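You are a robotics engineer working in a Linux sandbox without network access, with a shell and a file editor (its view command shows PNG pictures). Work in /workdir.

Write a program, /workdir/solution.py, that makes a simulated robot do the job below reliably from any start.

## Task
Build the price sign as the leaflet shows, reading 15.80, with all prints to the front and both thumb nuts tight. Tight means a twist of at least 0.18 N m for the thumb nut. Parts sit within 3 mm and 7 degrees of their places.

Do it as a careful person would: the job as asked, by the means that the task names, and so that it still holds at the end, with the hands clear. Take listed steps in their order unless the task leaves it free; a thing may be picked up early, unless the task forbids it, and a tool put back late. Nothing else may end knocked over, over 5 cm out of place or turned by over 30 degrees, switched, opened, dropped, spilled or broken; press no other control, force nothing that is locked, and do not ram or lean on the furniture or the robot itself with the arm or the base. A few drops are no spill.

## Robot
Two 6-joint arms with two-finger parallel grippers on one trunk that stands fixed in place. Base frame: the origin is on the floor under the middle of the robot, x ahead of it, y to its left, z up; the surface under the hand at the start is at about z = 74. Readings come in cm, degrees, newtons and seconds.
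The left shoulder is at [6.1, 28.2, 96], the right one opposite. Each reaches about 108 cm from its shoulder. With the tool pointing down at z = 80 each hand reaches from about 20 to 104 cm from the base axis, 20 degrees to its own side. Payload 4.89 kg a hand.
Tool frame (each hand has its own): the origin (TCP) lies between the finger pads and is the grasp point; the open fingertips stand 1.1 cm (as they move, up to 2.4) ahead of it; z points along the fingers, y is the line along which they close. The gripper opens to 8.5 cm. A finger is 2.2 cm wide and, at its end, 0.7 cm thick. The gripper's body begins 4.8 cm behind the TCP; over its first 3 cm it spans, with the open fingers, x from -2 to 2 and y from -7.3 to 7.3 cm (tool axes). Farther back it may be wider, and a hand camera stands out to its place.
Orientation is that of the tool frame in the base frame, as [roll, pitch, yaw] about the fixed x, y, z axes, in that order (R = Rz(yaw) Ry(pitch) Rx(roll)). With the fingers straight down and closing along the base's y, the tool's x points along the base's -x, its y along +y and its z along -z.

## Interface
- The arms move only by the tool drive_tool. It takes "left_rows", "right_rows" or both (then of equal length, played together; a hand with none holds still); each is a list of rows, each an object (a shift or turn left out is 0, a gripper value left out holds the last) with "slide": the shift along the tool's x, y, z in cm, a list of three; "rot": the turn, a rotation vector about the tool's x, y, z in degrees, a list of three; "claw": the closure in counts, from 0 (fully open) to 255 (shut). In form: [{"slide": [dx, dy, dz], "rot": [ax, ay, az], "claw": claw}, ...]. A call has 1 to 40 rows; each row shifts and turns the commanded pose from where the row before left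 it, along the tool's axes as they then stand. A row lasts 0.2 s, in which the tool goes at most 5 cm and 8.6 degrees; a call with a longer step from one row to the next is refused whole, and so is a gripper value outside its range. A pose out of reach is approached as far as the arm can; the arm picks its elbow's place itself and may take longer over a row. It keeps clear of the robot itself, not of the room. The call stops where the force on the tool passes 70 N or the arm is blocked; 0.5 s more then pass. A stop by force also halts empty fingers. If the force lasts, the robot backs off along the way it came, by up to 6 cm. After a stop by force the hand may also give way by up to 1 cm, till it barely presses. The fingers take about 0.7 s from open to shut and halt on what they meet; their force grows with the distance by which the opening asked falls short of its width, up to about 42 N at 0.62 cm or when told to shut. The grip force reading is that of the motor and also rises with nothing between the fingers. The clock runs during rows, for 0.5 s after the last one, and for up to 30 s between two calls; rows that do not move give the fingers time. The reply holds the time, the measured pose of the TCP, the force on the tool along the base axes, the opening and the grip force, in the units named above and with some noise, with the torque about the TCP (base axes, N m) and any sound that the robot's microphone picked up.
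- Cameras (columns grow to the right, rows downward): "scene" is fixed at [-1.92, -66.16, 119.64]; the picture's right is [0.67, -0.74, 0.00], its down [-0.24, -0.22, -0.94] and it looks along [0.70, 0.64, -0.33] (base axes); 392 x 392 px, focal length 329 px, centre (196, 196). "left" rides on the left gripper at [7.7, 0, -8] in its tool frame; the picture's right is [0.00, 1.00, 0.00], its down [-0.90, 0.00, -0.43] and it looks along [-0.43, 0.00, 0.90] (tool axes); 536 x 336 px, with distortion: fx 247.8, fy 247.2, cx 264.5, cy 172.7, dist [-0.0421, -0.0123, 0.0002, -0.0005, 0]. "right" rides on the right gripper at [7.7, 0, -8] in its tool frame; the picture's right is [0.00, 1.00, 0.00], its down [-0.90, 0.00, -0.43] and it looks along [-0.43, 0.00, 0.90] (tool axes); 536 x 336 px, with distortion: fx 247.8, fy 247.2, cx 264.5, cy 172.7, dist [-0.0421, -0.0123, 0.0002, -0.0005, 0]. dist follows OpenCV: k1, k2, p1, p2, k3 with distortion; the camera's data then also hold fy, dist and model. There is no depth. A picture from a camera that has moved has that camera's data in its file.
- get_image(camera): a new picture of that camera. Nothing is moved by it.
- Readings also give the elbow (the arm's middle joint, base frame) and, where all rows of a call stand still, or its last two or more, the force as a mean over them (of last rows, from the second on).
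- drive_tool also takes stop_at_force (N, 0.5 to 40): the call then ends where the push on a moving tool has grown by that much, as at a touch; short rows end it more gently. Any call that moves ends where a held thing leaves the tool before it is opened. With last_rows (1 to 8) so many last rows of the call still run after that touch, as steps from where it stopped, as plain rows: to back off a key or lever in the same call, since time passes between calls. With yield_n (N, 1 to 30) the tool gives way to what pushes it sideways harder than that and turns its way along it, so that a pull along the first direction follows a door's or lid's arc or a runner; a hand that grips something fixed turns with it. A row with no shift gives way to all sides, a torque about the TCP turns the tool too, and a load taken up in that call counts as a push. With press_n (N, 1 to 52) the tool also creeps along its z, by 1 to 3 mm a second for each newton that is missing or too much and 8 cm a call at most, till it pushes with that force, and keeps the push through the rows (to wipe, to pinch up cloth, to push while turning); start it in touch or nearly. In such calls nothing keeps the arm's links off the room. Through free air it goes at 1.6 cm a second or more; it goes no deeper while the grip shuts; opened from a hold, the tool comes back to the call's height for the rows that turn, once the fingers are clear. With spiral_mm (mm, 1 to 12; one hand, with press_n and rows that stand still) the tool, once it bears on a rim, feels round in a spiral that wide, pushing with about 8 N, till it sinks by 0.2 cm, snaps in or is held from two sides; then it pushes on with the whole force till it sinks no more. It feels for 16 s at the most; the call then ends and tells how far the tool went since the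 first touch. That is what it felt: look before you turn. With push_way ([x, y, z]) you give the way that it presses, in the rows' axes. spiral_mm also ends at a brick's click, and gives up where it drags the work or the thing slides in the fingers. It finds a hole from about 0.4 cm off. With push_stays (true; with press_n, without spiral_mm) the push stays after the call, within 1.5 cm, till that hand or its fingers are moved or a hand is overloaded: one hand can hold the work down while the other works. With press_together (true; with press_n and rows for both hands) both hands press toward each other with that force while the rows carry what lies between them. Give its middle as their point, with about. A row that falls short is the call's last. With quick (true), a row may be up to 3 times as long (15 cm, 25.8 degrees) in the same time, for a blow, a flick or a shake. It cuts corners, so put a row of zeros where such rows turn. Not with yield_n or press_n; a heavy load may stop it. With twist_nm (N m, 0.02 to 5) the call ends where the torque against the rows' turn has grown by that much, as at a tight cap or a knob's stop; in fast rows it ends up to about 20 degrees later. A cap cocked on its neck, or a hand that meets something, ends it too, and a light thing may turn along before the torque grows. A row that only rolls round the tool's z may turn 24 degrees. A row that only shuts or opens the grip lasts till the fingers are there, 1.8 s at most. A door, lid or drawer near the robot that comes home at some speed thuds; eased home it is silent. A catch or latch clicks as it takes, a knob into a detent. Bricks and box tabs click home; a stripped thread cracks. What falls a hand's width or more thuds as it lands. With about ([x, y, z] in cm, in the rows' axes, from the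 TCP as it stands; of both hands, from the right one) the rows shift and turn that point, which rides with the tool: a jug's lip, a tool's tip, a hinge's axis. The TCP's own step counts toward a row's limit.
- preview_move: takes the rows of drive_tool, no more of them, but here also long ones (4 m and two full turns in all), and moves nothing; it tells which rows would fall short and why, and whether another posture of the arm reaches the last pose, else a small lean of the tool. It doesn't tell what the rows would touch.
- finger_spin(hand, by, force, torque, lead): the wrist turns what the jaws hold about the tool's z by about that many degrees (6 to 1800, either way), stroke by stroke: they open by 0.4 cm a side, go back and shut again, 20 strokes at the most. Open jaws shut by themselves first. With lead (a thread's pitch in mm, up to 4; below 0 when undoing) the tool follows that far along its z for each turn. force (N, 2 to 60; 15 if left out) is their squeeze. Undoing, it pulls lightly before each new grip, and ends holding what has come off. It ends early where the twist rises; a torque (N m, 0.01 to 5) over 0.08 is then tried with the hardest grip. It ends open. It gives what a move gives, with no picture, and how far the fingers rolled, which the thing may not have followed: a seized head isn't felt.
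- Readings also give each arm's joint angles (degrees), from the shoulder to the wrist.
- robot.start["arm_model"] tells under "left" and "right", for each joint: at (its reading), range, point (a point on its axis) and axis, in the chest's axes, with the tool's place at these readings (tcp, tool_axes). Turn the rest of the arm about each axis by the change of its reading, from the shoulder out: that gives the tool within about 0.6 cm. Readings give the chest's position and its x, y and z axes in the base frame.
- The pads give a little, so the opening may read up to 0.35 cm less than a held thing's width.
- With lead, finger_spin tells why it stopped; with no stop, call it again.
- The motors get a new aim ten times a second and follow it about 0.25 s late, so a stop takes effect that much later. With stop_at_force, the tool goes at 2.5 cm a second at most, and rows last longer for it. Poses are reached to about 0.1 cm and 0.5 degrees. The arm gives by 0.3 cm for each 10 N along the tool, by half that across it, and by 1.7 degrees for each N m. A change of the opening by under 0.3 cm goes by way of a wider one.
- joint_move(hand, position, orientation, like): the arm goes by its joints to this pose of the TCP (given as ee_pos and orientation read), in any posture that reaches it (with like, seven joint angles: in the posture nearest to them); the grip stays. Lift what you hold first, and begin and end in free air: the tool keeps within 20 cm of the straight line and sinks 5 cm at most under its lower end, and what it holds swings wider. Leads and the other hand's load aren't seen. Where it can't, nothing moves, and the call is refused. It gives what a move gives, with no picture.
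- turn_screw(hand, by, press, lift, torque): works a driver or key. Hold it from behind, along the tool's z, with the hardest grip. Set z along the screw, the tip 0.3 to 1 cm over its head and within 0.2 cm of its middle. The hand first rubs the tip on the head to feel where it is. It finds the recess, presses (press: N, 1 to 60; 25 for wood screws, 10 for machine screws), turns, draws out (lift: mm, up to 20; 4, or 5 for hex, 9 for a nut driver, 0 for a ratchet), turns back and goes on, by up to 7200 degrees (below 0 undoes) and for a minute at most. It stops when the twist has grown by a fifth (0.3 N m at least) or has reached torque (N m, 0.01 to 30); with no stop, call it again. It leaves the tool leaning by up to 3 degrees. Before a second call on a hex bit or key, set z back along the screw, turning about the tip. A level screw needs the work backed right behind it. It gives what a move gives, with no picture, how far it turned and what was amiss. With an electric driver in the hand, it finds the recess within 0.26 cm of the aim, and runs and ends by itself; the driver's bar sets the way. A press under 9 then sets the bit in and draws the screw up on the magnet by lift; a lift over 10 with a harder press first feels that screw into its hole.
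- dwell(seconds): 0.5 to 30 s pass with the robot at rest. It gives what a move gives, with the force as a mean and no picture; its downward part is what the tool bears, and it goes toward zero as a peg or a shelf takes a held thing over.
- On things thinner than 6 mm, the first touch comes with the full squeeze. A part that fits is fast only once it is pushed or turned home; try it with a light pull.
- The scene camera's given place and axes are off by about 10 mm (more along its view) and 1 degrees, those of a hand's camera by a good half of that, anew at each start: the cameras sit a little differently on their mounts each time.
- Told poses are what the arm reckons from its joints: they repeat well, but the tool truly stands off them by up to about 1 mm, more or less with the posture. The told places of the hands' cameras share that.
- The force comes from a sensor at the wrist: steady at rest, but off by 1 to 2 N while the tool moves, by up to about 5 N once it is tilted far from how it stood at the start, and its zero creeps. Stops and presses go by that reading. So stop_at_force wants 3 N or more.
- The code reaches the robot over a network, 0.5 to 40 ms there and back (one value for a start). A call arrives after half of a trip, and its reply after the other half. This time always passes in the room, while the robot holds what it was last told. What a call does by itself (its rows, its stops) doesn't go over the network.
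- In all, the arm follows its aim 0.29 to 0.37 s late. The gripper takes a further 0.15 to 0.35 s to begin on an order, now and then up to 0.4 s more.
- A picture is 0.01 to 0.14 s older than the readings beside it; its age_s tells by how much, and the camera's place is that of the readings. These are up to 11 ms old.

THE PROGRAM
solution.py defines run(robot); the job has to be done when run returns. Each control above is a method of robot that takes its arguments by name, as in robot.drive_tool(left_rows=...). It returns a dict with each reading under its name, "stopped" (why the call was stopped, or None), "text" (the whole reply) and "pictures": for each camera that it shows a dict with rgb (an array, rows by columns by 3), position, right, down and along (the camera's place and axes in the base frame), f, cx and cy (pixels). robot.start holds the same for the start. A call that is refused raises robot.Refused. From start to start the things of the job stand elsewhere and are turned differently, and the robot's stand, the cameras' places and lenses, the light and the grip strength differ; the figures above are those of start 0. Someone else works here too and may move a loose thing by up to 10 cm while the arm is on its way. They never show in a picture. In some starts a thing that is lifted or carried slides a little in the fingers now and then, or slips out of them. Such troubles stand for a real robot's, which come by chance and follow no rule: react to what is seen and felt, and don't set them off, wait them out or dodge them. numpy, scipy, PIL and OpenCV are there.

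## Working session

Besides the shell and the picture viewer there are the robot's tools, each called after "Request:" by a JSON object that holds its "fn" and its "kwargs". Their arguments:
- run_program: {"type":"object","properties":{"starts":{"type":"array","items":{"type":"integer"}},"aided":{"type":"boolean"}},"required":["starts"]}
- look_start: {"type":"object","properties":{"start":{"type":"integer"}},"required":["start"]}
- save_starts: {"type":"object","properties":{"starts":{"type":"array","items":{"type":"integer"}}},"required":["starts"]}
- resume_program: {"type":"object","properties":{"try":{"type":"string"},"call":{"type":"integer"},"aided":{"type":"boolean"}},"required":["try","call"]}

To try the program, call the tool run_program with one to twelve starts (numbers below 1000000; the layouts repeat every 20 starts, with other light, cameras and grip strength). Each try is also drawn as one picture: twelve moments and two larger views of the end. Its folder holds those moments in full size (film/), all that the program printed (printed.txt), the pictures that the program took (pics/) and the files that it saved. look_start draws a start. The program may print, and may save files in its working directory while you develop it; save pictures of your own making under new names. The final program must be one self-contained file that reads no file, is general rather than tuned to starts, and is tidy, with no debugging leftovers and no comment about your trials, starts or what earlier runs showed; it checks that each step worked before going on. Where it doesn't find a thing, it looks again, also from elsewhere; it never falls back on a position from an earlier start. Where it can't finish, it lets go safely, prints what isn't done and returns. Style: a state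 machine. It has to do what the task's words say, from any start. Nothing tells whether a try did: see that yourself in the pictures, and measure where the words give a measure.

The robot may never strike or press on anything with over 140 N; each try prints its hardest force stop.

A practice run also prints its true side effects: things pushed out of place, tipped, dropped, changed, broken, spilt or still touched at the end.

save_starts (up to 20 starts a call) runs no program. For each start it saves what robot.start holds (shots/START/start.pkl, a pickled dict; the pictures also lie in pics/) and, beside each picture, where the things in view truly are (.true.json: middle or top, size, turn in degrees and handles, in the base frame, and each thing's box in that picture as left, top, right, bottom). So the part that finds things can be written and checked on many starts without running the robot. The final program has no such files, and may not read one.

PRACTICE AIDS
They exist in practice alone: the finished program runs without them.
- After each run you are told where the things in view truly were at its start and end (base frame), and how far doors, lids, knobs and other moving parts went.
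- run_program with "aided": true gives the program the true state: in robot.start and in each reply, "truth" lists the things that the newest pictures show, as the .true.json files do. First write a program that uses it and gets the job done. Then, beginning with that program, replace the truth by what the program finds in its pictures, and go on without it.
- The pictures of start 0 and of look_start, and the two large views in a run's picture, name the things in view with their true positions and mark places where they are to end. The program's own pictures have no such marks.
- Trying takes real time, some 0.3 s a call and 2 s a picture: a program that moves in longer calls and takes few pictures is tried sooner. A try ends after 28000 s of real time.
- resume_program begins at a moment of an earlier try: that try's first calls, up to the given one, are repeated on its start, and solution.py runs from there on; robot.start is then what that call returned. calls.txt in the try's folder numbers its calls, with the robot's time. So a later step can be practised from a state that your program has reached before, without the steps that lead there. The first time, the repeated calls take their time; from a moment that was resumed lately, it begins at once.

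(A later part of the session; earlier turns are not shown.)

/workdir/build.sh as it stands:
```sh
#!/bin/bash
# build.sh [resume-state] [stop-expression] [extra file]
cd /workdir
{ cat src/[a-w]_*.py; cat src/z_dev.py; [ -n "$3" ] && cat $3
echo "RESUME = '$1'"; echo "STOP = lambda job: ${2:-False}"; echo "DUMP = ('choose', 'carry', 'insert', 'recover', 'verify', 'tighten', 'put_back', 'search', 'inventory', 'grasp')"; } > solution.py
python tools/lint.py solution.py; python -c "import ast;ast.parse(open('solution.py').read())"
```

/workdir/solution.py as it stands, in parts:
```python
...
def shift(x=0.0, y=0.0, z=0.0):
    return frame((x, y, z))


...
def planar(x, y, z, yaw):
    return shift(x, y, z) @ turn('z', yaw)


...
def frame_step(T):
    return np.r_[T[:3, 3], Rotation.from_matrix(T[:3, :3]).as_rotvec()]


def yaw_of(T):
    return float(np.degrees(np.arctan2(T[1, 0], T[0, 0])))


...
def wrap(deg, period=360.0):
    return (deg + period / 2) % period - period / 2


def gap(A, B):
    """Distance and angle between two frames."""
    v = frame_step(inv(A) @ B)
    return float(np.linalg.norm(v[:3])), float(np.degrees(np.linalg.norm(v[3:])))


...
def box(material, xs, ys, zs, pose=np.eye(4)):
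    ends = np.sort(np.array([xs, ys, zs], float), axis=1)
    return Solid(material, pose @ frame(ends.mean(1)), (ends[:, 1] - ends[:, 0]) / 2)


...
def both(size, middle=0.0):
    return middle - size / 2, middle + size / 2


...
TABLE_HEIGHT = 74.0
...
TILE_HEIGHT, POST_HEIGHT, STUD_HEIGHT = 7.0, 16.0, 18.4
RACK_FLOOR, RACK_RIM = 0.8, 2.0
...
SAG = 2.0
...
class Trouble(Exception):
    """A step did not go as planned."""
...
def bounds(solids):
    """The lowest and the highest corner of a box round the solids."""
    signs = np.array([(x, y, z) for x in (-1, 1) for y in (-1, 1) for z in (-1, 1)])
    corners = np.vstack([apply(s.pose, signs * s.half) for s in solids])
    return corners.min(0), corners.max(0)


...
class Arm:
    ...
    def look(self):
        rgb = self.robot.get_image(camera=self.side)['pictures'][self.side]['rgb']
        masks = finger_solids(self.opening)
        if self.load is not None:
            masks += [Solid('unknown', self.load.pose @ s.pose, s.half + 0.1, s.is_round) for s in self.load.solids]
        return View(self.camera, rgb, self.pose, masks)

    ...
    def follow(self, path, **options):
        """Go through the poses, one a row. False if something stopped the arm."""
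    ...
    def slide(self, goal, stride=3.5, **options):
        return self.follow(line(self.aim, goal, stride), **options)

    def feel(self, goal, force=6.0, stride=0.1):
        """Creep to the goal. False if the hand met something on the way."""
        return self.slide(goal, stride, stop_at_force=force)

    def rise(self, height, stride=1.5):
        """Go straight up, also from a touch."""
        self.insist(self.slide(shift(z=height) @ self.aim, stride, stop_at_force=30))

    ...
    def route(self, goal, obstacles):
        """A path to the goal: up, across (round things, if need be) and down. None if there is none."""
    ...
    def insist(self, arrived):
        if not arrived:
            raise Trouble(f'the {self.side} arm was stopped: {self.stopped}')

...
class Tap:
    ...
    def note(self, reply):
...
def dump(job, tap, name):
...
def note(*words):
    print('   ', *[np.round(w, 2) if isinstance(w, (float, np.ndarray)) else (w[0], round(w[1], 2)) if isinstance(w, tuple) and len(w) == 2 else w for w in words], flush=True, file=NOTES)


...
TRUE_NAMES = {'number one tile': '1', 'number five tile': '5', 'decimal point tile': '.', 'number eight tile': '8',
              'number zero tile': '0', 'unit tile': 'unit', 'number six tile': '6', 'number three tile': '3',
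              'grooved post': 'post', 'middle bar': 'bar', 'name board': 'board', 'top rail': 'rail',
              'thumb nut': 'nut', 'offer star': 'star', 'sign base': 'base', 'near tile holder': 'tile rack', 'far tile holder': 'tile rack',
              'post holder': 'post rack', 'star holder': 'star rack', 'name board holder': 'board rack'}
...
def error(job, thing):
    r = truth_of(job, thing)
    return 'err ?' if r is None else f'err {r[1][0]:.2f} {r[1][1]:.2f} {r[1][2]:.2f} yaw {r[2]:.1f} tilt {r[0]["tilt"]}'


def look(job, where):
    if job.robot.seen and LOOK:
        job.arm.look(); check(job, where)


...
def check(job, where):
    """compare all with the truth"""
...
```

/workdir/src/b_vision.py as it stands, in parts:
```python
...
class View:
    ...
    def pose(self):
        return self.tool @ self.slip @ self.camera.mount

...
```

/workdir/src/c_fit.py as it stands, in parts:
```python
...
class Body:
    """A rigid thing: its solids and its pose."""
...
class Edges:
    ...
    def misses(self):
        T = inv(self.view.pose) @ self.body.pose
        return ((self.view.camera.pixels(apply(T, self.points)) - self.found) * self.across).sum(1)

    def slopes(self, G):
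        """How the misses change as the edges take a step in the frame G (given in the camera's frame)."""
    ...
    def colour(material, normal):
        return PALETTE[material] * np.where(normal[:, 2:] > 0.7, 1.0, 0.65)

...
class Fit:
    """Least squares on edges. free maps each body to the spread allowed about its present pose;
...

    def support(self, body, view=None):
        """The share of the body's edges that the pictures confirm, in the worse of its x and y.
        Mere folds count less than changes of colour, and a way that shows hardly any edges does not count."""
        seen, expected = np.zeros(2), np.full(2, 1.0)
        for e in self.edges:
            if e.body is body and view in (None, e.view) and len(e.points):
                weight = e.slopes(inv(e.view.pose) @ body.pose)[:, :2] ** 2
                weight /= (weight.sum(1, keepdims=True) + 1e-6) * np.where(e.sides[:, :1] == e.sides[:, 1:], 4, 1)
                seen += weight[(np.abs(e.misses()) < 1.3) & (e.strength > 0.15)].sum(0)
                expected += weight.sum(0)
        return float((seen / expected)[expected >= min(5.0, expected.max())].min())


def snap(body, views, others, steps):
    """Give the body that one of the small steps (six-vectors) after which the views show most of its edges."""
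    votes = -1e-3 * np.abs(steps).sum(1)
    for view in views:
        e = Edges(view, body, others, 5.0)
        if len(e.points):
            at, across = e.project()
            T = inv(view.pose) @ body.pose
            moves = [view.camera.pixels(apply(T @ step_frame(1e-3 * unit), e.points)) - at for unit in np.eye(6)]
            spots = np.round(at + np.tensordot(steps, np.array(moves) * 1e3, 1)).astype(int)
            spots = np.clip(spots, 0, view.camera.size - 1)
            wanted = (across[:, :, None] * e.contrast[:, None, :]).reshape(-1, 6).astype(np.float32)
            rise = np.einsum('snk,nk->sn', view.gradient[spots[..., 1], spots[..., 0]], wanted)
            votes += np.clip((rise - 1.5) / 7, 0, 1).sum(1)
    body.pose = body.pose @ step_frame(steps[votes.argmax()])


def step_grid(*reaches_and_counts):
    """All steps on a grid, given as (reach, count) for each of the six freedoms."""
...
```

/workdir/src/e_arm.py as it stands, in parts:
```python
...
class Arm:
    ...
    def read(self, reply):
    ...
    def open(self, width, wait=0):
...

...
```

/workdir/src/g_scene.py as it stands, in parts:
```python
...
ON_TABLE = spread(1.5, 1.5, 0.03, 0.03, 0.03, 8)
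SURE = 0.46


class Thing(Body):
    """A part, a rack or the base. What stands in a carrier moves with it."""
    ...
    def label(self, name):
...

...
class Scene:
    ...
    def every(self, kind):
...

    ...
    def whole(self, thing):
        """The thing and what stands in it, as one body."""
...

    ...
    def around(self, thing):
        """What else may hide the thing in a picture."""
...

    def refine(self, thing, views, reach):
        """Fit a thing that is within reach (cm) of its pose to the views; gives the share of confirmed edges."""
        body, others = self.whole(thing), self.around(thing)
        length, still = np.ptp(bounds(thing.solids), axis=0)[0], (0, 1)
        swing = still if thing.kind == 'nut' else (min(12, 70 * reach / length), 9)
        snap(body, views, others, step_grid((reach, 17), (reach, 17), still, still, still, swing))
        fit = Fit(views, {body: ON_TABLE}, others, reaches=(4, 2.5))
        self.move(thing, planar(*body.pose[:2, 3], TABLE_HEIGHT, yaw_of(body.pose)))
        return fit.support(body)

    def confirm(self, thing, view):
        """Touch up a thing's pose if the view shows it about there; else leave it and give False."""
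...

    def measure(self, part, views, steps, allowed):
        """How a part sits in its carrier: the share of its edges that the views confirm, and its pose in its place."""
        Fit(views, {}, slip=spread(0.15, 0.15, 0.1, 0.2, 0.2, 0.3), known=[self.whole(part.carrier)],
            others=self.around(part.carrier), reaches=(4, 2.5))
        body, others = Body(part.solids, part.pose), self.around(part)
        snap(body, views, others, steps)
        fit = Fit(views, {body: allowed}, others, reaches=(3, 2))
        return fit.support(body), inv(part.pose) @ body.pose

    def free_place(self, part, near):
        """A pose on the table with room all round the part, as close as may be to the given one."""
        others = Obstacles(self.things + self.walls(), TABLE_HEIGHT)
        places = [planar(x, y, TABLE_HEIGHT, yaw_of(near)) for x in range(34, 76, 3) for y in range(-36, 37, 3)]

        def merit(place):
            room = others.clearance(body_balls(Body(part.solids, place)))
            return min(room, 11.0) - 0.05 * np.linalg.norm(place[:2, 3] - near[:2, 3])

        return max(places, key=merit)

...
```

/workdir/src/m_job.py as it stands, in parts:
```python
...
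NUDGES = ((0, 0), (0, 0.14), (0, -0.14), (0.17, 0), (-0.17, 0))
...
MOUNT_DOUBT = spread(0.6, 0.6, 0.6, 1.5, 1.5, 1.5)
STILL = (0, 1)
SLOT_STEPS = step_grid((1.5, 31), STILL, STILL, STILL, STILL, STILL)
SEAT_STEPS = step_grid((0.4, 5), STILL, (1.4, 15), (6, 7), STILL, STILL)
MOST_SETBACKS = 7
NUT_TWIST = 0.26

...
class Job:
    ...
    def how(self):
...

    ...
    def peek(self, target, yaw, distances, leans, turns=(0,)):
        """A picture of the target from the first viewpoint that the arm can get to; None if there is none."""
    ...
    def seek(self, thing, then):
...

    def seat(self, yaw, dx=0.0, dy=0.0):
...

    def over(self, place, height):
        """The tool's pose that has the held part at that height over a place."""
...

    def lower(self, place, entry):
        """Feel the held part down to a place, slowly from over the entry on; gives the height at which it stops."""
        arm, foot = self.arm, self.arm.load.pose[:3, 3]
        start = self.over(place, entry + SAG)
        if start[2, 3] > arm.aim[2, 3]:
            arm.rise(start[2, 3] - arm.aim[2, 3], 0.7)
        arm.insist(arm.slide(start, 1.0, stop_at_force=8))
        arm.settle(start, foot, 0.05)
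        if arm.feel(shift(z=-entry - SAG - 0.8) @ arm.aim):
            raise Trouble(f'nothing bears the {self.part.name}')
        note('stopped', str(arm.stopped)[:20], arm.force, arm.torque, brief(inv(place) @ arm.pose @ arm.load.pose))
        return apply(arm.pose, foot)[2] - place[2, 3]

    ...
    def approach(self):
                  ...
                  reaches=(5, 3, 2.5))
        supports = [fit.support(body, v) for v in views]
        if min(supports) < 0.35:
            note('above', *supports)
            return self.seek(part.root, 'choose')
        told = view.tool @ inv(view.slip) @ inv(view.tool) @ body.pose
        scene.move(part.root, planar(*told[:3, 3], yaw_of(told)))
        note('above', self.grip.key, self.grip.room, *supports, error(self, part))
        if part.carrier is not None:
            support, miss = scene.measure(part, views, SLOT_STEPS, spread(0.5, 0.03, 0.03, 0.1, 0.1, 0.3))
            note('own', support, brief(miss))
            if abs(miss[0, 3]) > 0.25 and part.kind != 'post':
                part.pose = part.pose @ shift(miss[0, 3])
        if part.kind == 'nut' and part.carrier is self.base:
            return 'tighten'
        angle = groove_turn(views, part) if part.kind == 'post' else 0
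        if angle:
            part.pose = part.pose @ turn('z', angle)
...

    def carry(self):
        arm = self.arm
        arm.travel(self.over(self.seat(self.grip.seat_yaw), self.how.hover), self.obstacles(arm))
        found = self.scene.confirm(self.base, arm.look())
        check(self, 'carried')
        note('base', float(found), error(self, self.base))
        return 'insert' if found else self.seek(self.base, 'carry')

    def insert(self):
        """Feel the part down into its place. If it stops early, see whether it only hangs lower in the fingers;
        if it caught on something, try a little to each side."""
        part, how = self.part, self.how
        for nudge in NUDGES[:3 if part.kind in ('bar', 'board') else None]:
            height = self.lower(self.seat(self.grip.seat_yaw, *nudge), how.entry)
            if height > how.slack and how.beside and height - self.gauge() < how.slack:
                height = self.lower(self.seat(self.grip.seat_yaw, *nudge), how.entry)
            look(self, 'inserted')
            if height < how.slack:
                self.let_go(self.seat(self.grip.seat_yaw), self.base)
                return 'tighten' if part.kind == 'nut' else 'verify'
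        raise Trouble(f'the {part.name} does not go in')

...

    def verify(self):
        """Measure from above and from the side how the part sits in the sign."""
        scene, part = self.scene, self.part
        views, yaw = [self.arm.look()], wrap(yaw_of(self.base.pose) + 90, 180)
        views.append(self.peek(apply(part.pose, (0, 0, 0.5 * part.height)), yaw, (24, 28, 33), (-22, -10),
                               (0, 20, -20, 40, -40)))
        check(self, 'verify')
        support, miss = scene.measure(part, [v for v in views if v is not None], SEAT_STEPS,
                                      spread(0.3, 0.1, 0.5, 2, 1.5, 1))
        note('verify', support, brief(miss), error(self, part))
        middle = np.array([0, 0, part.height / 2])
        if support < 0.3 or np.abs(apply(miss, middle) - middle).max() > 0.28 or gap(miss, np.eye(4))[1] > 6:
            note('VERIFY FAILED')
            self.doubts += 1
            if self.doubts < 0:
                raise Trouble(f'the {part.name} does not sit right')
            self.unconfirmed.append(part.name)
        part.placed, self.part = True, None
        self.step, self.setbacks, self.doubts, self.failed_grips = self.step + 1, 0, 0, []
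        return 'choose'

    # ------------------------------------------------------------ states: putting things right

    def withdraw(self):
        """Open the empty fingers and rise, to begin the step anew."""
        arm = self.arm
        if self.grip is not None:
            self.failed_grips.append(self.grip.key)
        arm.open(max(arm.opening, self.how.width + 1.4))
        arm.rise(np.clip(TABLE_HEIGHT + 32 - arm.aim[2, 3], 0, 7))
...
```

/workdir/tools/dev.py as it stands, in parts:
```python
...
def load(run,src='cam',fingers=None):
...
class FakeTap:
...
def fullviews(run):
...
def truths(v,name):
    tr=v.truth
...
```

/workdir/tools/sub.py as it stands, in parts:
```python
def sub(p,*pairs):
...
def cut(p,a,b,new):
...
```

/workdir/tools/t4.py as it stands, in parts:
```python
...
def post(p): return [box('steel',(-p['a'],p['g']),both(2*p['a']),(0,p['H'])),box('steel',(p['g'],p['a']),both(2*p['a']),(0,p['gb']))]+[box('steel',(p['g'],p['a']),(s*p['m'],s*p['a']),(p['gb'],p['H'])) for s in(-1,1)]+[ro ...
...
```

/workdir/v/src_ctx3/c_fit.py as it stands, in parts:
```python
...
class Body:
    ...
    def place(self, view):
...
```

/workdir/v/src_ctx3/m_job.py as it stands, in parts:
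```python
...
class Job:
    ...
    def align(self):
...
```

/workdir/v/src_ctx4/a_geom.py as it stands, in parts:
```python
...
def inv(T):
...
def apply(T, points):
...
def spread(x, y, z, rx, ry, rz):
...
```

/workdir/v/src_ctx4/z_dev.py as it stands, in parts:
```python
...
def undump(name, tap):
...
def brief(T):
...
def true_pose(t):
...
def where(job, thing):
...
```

View /workdir/v/a.png

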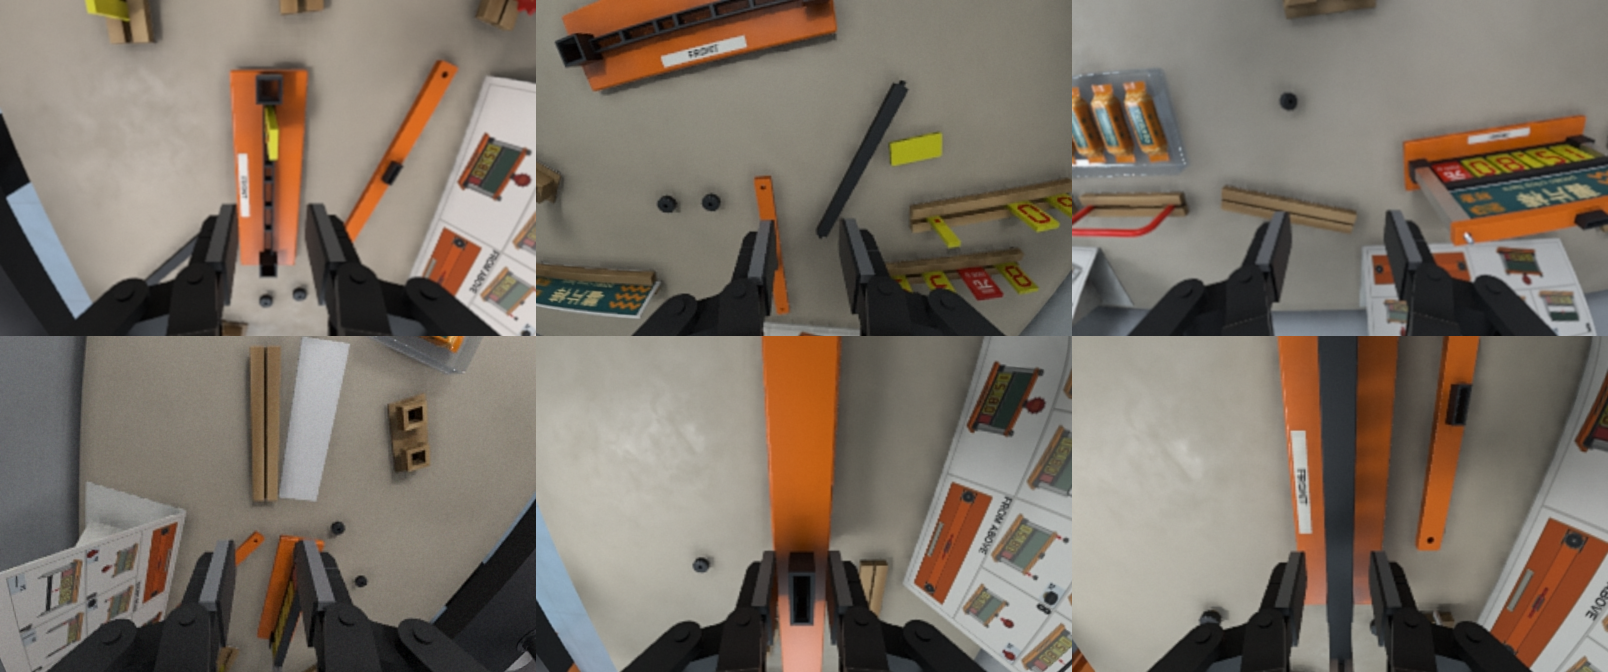

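```bash
cd /workdir; cat > /tmp/e.py <<'E'
exec(open('/workdir/tools/sub.py').read())
cut('src/c_fit.py', "    def support(self", "def snap", '''    def tally(self, body, view=None):
        """How many of the body's edges the pictures confirm and how many they should, for its x and its y.
        Mere folds count less than changes of colour."""
        seen, expected = np.zeros(2), np.full(2, 1.0)
        for e in self.edges:
            if e.body is body and view in (None, e.view) and len(e.points):
                weight = e.slopes(inv(e.view.pose) @ body.pose)[:, :2] ** 2
                weight /= (weight.sum(1, keepdims=True) + 1e-6) * np.where(e.sides[:, :1] == e.sides[:, 1:], 4, 1)
                seen += weight[(np.abs(e.misses()) < 1.3) & (e.strength > 0.15)].sum(0)
                expected += weight.sum(0)
        return seen, expected

    def share(self, body):
        seen, expected = self.tally(body)
        return float(seen.sum() / expected.sum())

    def support(self, body, view=None):
        """The share of confirmed edges in the worse of the body's x and y, as far as these show any."""
        seen, expected = self.tally(body, view)
        return float((seen / expected)[expected >= min(5.0, expected.max())].min())


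''')
cut('src/g_scene.py', "    def measure(self", "    def free_place", '''    def align(self, views, thing):
        """Correct the views' poses by a thing whose pose is taken as right."""
        Fit(views, {}, self.around(thing), [self.whole(thing)], slip=spread(0.15, 0.15, 0.1, 0.2, 0.2, 0.3),
            reaches=(4, 2.5))

    def measure(self, part, views, steps, allowed):
        """The share of a part's edges that the views confirm, and its pose relative to where it is taken to be."""
        body, others = Body(part.solids, part.pose), self.around(part)
        snap(body, views, others, steps)
        fit = Fit(views, {body: allowed}, others, reaches=(3, 2))
        return fit.share(body), inv(part.pose) @ body.pose

''')
E
python /tmp/e.py; cat > tools/t30.py <<'E'
exec(open('/workdir/tools/dev.py').read())
for run in sys.argv[1:]:
    job0,V=fullviews(run); out=[]
    for f in sorted(glob.glob(f'runs/{run}/state_verify_*.pkl'),key=lambda f:int(f.split('_')[-1][:-4])):
        n=int(f.split('_')[-1][:-4]); job=undump(f,FakeTap()); part=job.part; S=job.scene
        if part.kind not in('bar','board'): continue
        W=[v for v in V if v.call>n and v.label.startswith('verify')][:2]
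        S.align(W,job.base)
        sh,m=S.measure(part,W,step_grid(STILL,STILL,(1.4,15),STILL,(3,7),STILL),spread(.1,.1,.5,2,1.5,1))
        line=f'{run[4:]} {part.kind:5s} {sh:.2f} {brief(m)[[0,2,3,4]]}'
        for p in S.every('post'):
            sh,m=S.measure(p,W,step_grid(STILL,STILL,STILL,STILL,(2.5,11),STILL),spread(.05,.05,.05,.3,1.5,2))
            t=min(truths(W[1],'post'),key=lambda t:np.linalg.norm(np.array(t['centre'][:2])-p.pose[:2,3]))
            b=true_pose(truths(W[1],'base')[0]); e=13.3-np.linalg.norm(np.array(t['centre'][:2])-b[:2,3])
            line+=f' | post {sh:.2f} top {apply(m,(0,0,18))[0]:.2f} true~{2*e:.2f}'
        print(line)
E
python tools/t30.py 023_start{60,61,62,65,66,67,54,55,56,57}; python - <<'E'
import pickle
L=pickle.load(open('/workdir/runs/023_start66/log.pkl','rb'))
print([t for t in L[-1][4]['truth'] if 'nut' in t['name']] if isinstance(L[-1][4]['truth'],list) else L[-1][4]['truth'])
E
```

```text
start60 bar   0.95 [ 0.02 -0.02  2.04 -0.09] | post 0.57 top -0.02 true~-0.03 | post 0.80 top -0.08 true~-0.02
start60 board 0.98 [ 0.   -0.    0.06  0.09] | post 0.93 top -0.02 true~-0.03 | post 0.84 top -0.04 true~-0.02
start61 bar   0.93 [ 0.03  0.01 -1.17  0.16] | post 0.90 top -0.10 true~-0.03 | post 0.91 top -0.00 true~-0.02
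start61 board 0.98 [ 0.   -0.02 -0.21 -0.13] | post 0.92 top 0.01 true~-0.03 | post 0.87 top 0.08 true~-0.02
start62 bar   0.92 [ 0.01 -0.02  1.96  0.12] | post 0.77 top -0.07 true~0.01 | post 0.88 top -0.01 true~0.01
start62 board 0.98 [-0.   -0.    0.08  0.05] | post 0.74 top -0.05 true~0.01 | post 0.82 top 0.05 true~0.01
start65 bar   0.95 [-0.12 -0.03  1.71  0.1 ] | post 0.67 top -0.06 true~0.01 | post 0.81 top -0.03 true~0.01
start65 board 0.99 [ 0.   -0.01 -0.06 -0.13] | post 0.78 top -0.01 true~0.01 | post 0.85 top 0.00 true~0.01
start66 bar   0.94 [ 0.04 -0.04  1.08  0.05] | post 0.62 top -0.03 true~0.13 | post 0.87 top -0.07 true~-0.07
start66 board 0.99 [-0.   -0.02  0.05  0.01] | post 0.83 top 0.02 true~0.13 | post 0.82 top 0.00 true~-0.07
start67 bar   0.95 [ 0.   -0.05  2.83 -0.36] | post 0.60 top -0.05 true~-0.00 | post 0.96 top -0.04 true~-0.00
start67 board 0.99 [ 0.   -0.01 -0.11 -0.06] | post 0.85 top 0.02 true~-0.00 | post 0.84 top 0.05 true~-0.00
start54 bar   0.94 [-0.13 -0.01  1.22 -0.14] | post 0.82 top -0.03 true~-0.00 | post 0.89 top -0.09 true~-0.00
start54 board 0.98 [ 0.    0.01  0.1  -0.08] | post 0.85 top -0.02 true~-0.00 | post 0.89 top -0.04 true~-0.00
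start55 bar   0.96 [ 0.15 -0.02  0.36  0.01] | post 0.84 top -0.02 true~0.07 | post 0.94 top -0.05 true~-0.10
start56 bar   0.97 [-0.05  0.    0.03  0.01] | post 0.83 top -0.02 true~0.18 | post 0.72 top -0.04 true~-0.02
start56 board 0.99 [0.   0.02 0.15 0.09] | post 0.89 top 0.03 true~0.18 | post 0.72 top -0.02 true~-0.02
start57 bar   0.96 [-0.11 -0.01 -1.75  0.32] | post 0.86 top -0.29 true~-0.43 | post 0.72 top -0.40 true~-0.63
start57 board 0.99 [-0.   -0.01 -0.16  0.03] | post 0.78 top -0.40 true~-0.43 | post 0.68 top -0.31 true~-0.63
[{'name': 'thumb nut', 'centre': [53.9, -29.4, 75.0], 'size': [2.6, 2.6, 1.6], 'yaw': 165.0, 'tilt': 42, 'foot_top_z': [73.3, 76.8]}, {'name': 'thumb nut', 'centre': [61.1, 17.3, 93.6], 'size': [2.6, 2.6, 1.6], 'yaw': -60.0, 'tilt': 0, 'foot_top_z': [92.8, 94.4]}]
```

```bash
cd /workdir; cat > /tmp/e.py <<'E'
exec(open('/workdir/tools/sub.py').read())
cut('src/m_job.py', "    def carry(self):", "    def insert(self):", '''    def carry(self):
        """Bring the part over its place and see that the base is still there; a broad part would hide it."""
        arm, obstacles = self.arm, self.obstacles(self.arm)
        near = np.sign(apply(inv(self.base.pose), arm.chain.points[0])[1])
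        for aside in (7 * near, -7 * near, 0) if self.part.kind in ('bar', 'rail') else (0,):
            path = arm.route(self.over(self.seat(self.grip.seat_yaw, 0, aside), self.how.hover), obstacles)
            if path is not None:
                break
        else:
            raise Trouble(f'the {arm.side} arm has no free way to the sign')
        arm.insist(arm.follow(path))
        found = self.scene.confirm(self.base, arm.look())
        check(self, 'carried')
        note('base', float(found), error(self, self.base))
        if not found:
            return self.seek(self.base, 'carry')
        if aside:
            arm.insist(arm.slide(self.over(self.seat(self.grip.seat_yaw), self.how.hover), 2.0))
        return 'insert'

''')
cut('src/m_job.py', "    def verify(self):", "    # ------------------------------------------------------------ states: putting", '''    def verify(self):
        """Measure from above and from the side how the part sits in the sign."""
        scene, part = self.scene, self.part
        views, yaw = [self.arm.look()], wrap(yaw_of(self.base.pose) + 90, 180)
        views.append(self.peek(apply(part.pose, (0, 0, 0.5 * part.height)), yaw, (24, 28, 33), (-22, -10),
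                               (0, 20, -20, 40, -40)))
        views = [v for v in views if v is not None]
        check(self, 'verify')
        scene.align(views, self.base)
        share, miss = scene.measure(part, views, SEAT_STEPS, spread(0.15, 0.1, 0.5, 2, 1.5, 1))
        middle = np.array([0, 0, part.height / 2])
        offset = np.abs(apply(miss, middle) - middle).max()
        leans = [scene.post_lean(post, views) for post in scene.every('post') if part.kind in GROOVED]
        note('verify', share, brief(miss), np.array(leans), error(self, part))
        if share < 0.35 or offset > 0.25 or gap(miss, np.eye(4))[1] > 6 or np.abs(leans).max(initial=0) > 0.2:
            note('VERIFY FAILED')
            self.doubts += 1
            if self.doubts <= MOST_DOUBTS:
                part.pose = self.seat(self.grip.seat_yaw, 0.8 * sum(leans))
                raise Trouble(f'the {part.name} does not sit right')
            self.unconfirmed.append(part.name)
        part.placed, self.part = True, None
        self.step, self.setbacks, self.doubts, self.failed_grips = self.step + 1, 0, 0, []
        return 'choose'

''')
sub('src/m_job.py', "SEAT_STEPS = step_grid((0.4, 5), STILL, (1.4, 15), (6, 7), STILL, STILL)\n", "SEAT_STEPS = step_grid(STILL, STILL, (1.4, 15), (6, 7), (4, 5), STILL)\n",
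"STILL = (0, 1)\n", "GROOVED = ('bar', 'board')\n", "MOST_SETBACKS = 7\n", "MOST_SETBACKS = 8\nMOST_DOUBTS = 4\n",
'''        if part.carrier is not None:
            support, miss''', '''        if part.carrier not in (None, self.base):
            scene.align(views, part.carrier)
            support, miss''',
"        for nudge in NUDGES[:3 if part.kind in ('bar', 'board') else None]:", "        for nudge in NUDGES[:3 if part.kind in GROOVED else None]:",
'''        if arm.feel(shift(z=-entry - SAG - 0.8) @ arm.aim):
            raise''', '''        pressed = self.part.kind not in GROOVED or place[2, 3] < TABLE_HEIGHT + RACK_RIM
        if arm.feel(shift(z=-entry - SAG + (-0.8 if pressed else 0.25)) @ arm.aim) and pressed:
            raise''',
'''gives the height at which it stops."""''', '''gives the height at which it stops.
        Between the posts it stops just short, for a push would spread them."""''')
sub('src/g_scene.py', "    def free_place(", '''    def post_lean(self, post, views):
        """How far a post's top stands off its place, along the sign."""
        miss = self.measure(post, views, step_grid(STILL, STILL, STILL, STILL, (2.5, 11), STILL),
                            spread(0.05, 0.05, 0.05, 0.3, 1.5, 2))[1]
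        return apply(miss, (0, 0, STUD_HEIGHT))[0] * (post.pose[:3, 0] @ post.carrier.pose[:3, 0])

    def free_place(''', "SURE = 0.46\n", "SURE = 0.46\nSTILL = (0, 1)\n",
'''        length, still = np.ptp(bounds(thing.solids), axis=0)[0], (0, 1)
        swing = still if''', '''        length = np.ptp(bounds(thing.solids), axis=0)[0]
        swing = STILL if''', "(reach, 17), still, still, still, swing", "(reach, 17), STILL, STILL, STILL, swing")
E
python /tmp/e.py
cat > drops.py <<'E'


import json
_Job = Job


class Job(_Job):
    """drop samples"""
    def choose(self):
        if not hasattr(self, 'order'):
            self.rng = np.random.default_rng(int(abs(self.robot.start['right_ee_pos'][0] * 100)))
            self.order = [int(k) for k in self.rng.permutation([0, 2, 3, 5, 6, 7, 8, 9, 10, 11, 12, 13])[:8]]
            self.samples = []
        if self.part is None:
            if not self.order:
                return 'finish'
            self.step = self.order.pop()
        return _Job.choose(self)

    def carry(self):
        arm = self.arm
        path = arm.route(self.over(self.seat(self.grip.seat_yaw), self.how.hover), self.obstacles(arm))
        if path is None:
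            raise Trouble('no way')
        rows = []
        k = int(self.rng.integers(0, len(path)))
        for T in path[:k + 3][:39]:
            step = frame_step(inv(arm.aim) @ T)
            rows.append({'slide': step[:3].tolist(), 'rot': np.degrees(step[3:]).tolist()})
            arm.aim = T
        rows[min(k, len(rows) - 1)]['claw'] = 40
        arm.read(self.robot.drive_tool(**{f'{arm.side}_rows': rows})); arm.aim = arm.pose
        return 'recover'

    def recover(self):
        arm, part, scene = self.arm, self.part, self.scene
        part.pose, part.carrier, arm.load = arm.pose @ arm.load.pose, None, None
        arm.open(8.5, 5)
        self.floor = TABLE_HEIGHT + min(part.height + 3, 20)
        arm.rise(max(3, self.floor + 4 - arm.pose[2, 3]))
        first = self.robot.calls
        x, y = part.pose[:2, 3]
        found = []
        for dx, dy, yaw, lean in ((-3, -9, -10, 0), (3, 9, 10, 15)):
            self.peek((x + dx, y + dy, TABLE_HEIGHT), yaw, (43, 38, 34, 49), (lean, lean - 12), (0, 20, -20))
            found += [t for n, ts in self.robot.seen.items() if TRUE_NAMES.get(n) == part.name for t in ts
                      if not any(np.linalg.norm(apply(o.pose, (0, 0, o.height / 2)) - t['centre']) < 2 for o in scene.things if o.name == part.name)]
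        if found:
            t = found[0]
            print('DROP', part.name, brief(part.pose)[:3], t['centre'], t['yaw'], t['tilt'], t['foot_top_z'])
            mid = self.robot.calls
            size = max(t['size'])
            views = [self.peek(t['centre'], yaw, [max(20, size * 1.2) + d for d in (0, 4, 9, 15)], (0, 12), (0, 25, -25)) for yaw in (-100, 0, 100)]
            dump(self, self.robot, f'state_drop_{self.robot.calls}.pkl')
            self.samples.append((first, mid, self.robot.calls, t))
            json.dump(self.samples, open('samples.json', 'w'))
            lump = Thing('nut', planar(*t['centre'][:2], TABLE_HEIGHT, t['yaw']))
            lump.kind = lump.name = 'lump'; lump.placed = True
            w = max(t['size'][0], 2.5) if part.kind in ('bar', 'rail', 'board') else size
            lump.solids = [box('unknown', both(w), both(size if w == size and size < 20 else 7.5), (0, t['foot_top_z'][1] - 74))]
            scene.things.append(lump)
        else:
            print('LOST', part.name)
        self.part, self.floor, self.setbacks = None, TABLE_HEIGHT, 0
        return 'choose'
E
./build.sh "" "" drops.py >/dev/null; sed -i "s/^DUMP = .*/DUMP = ()/" solution.py; python tools/lint.py solution.py | grep -v "unused local"
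```

```text
(no output)
```

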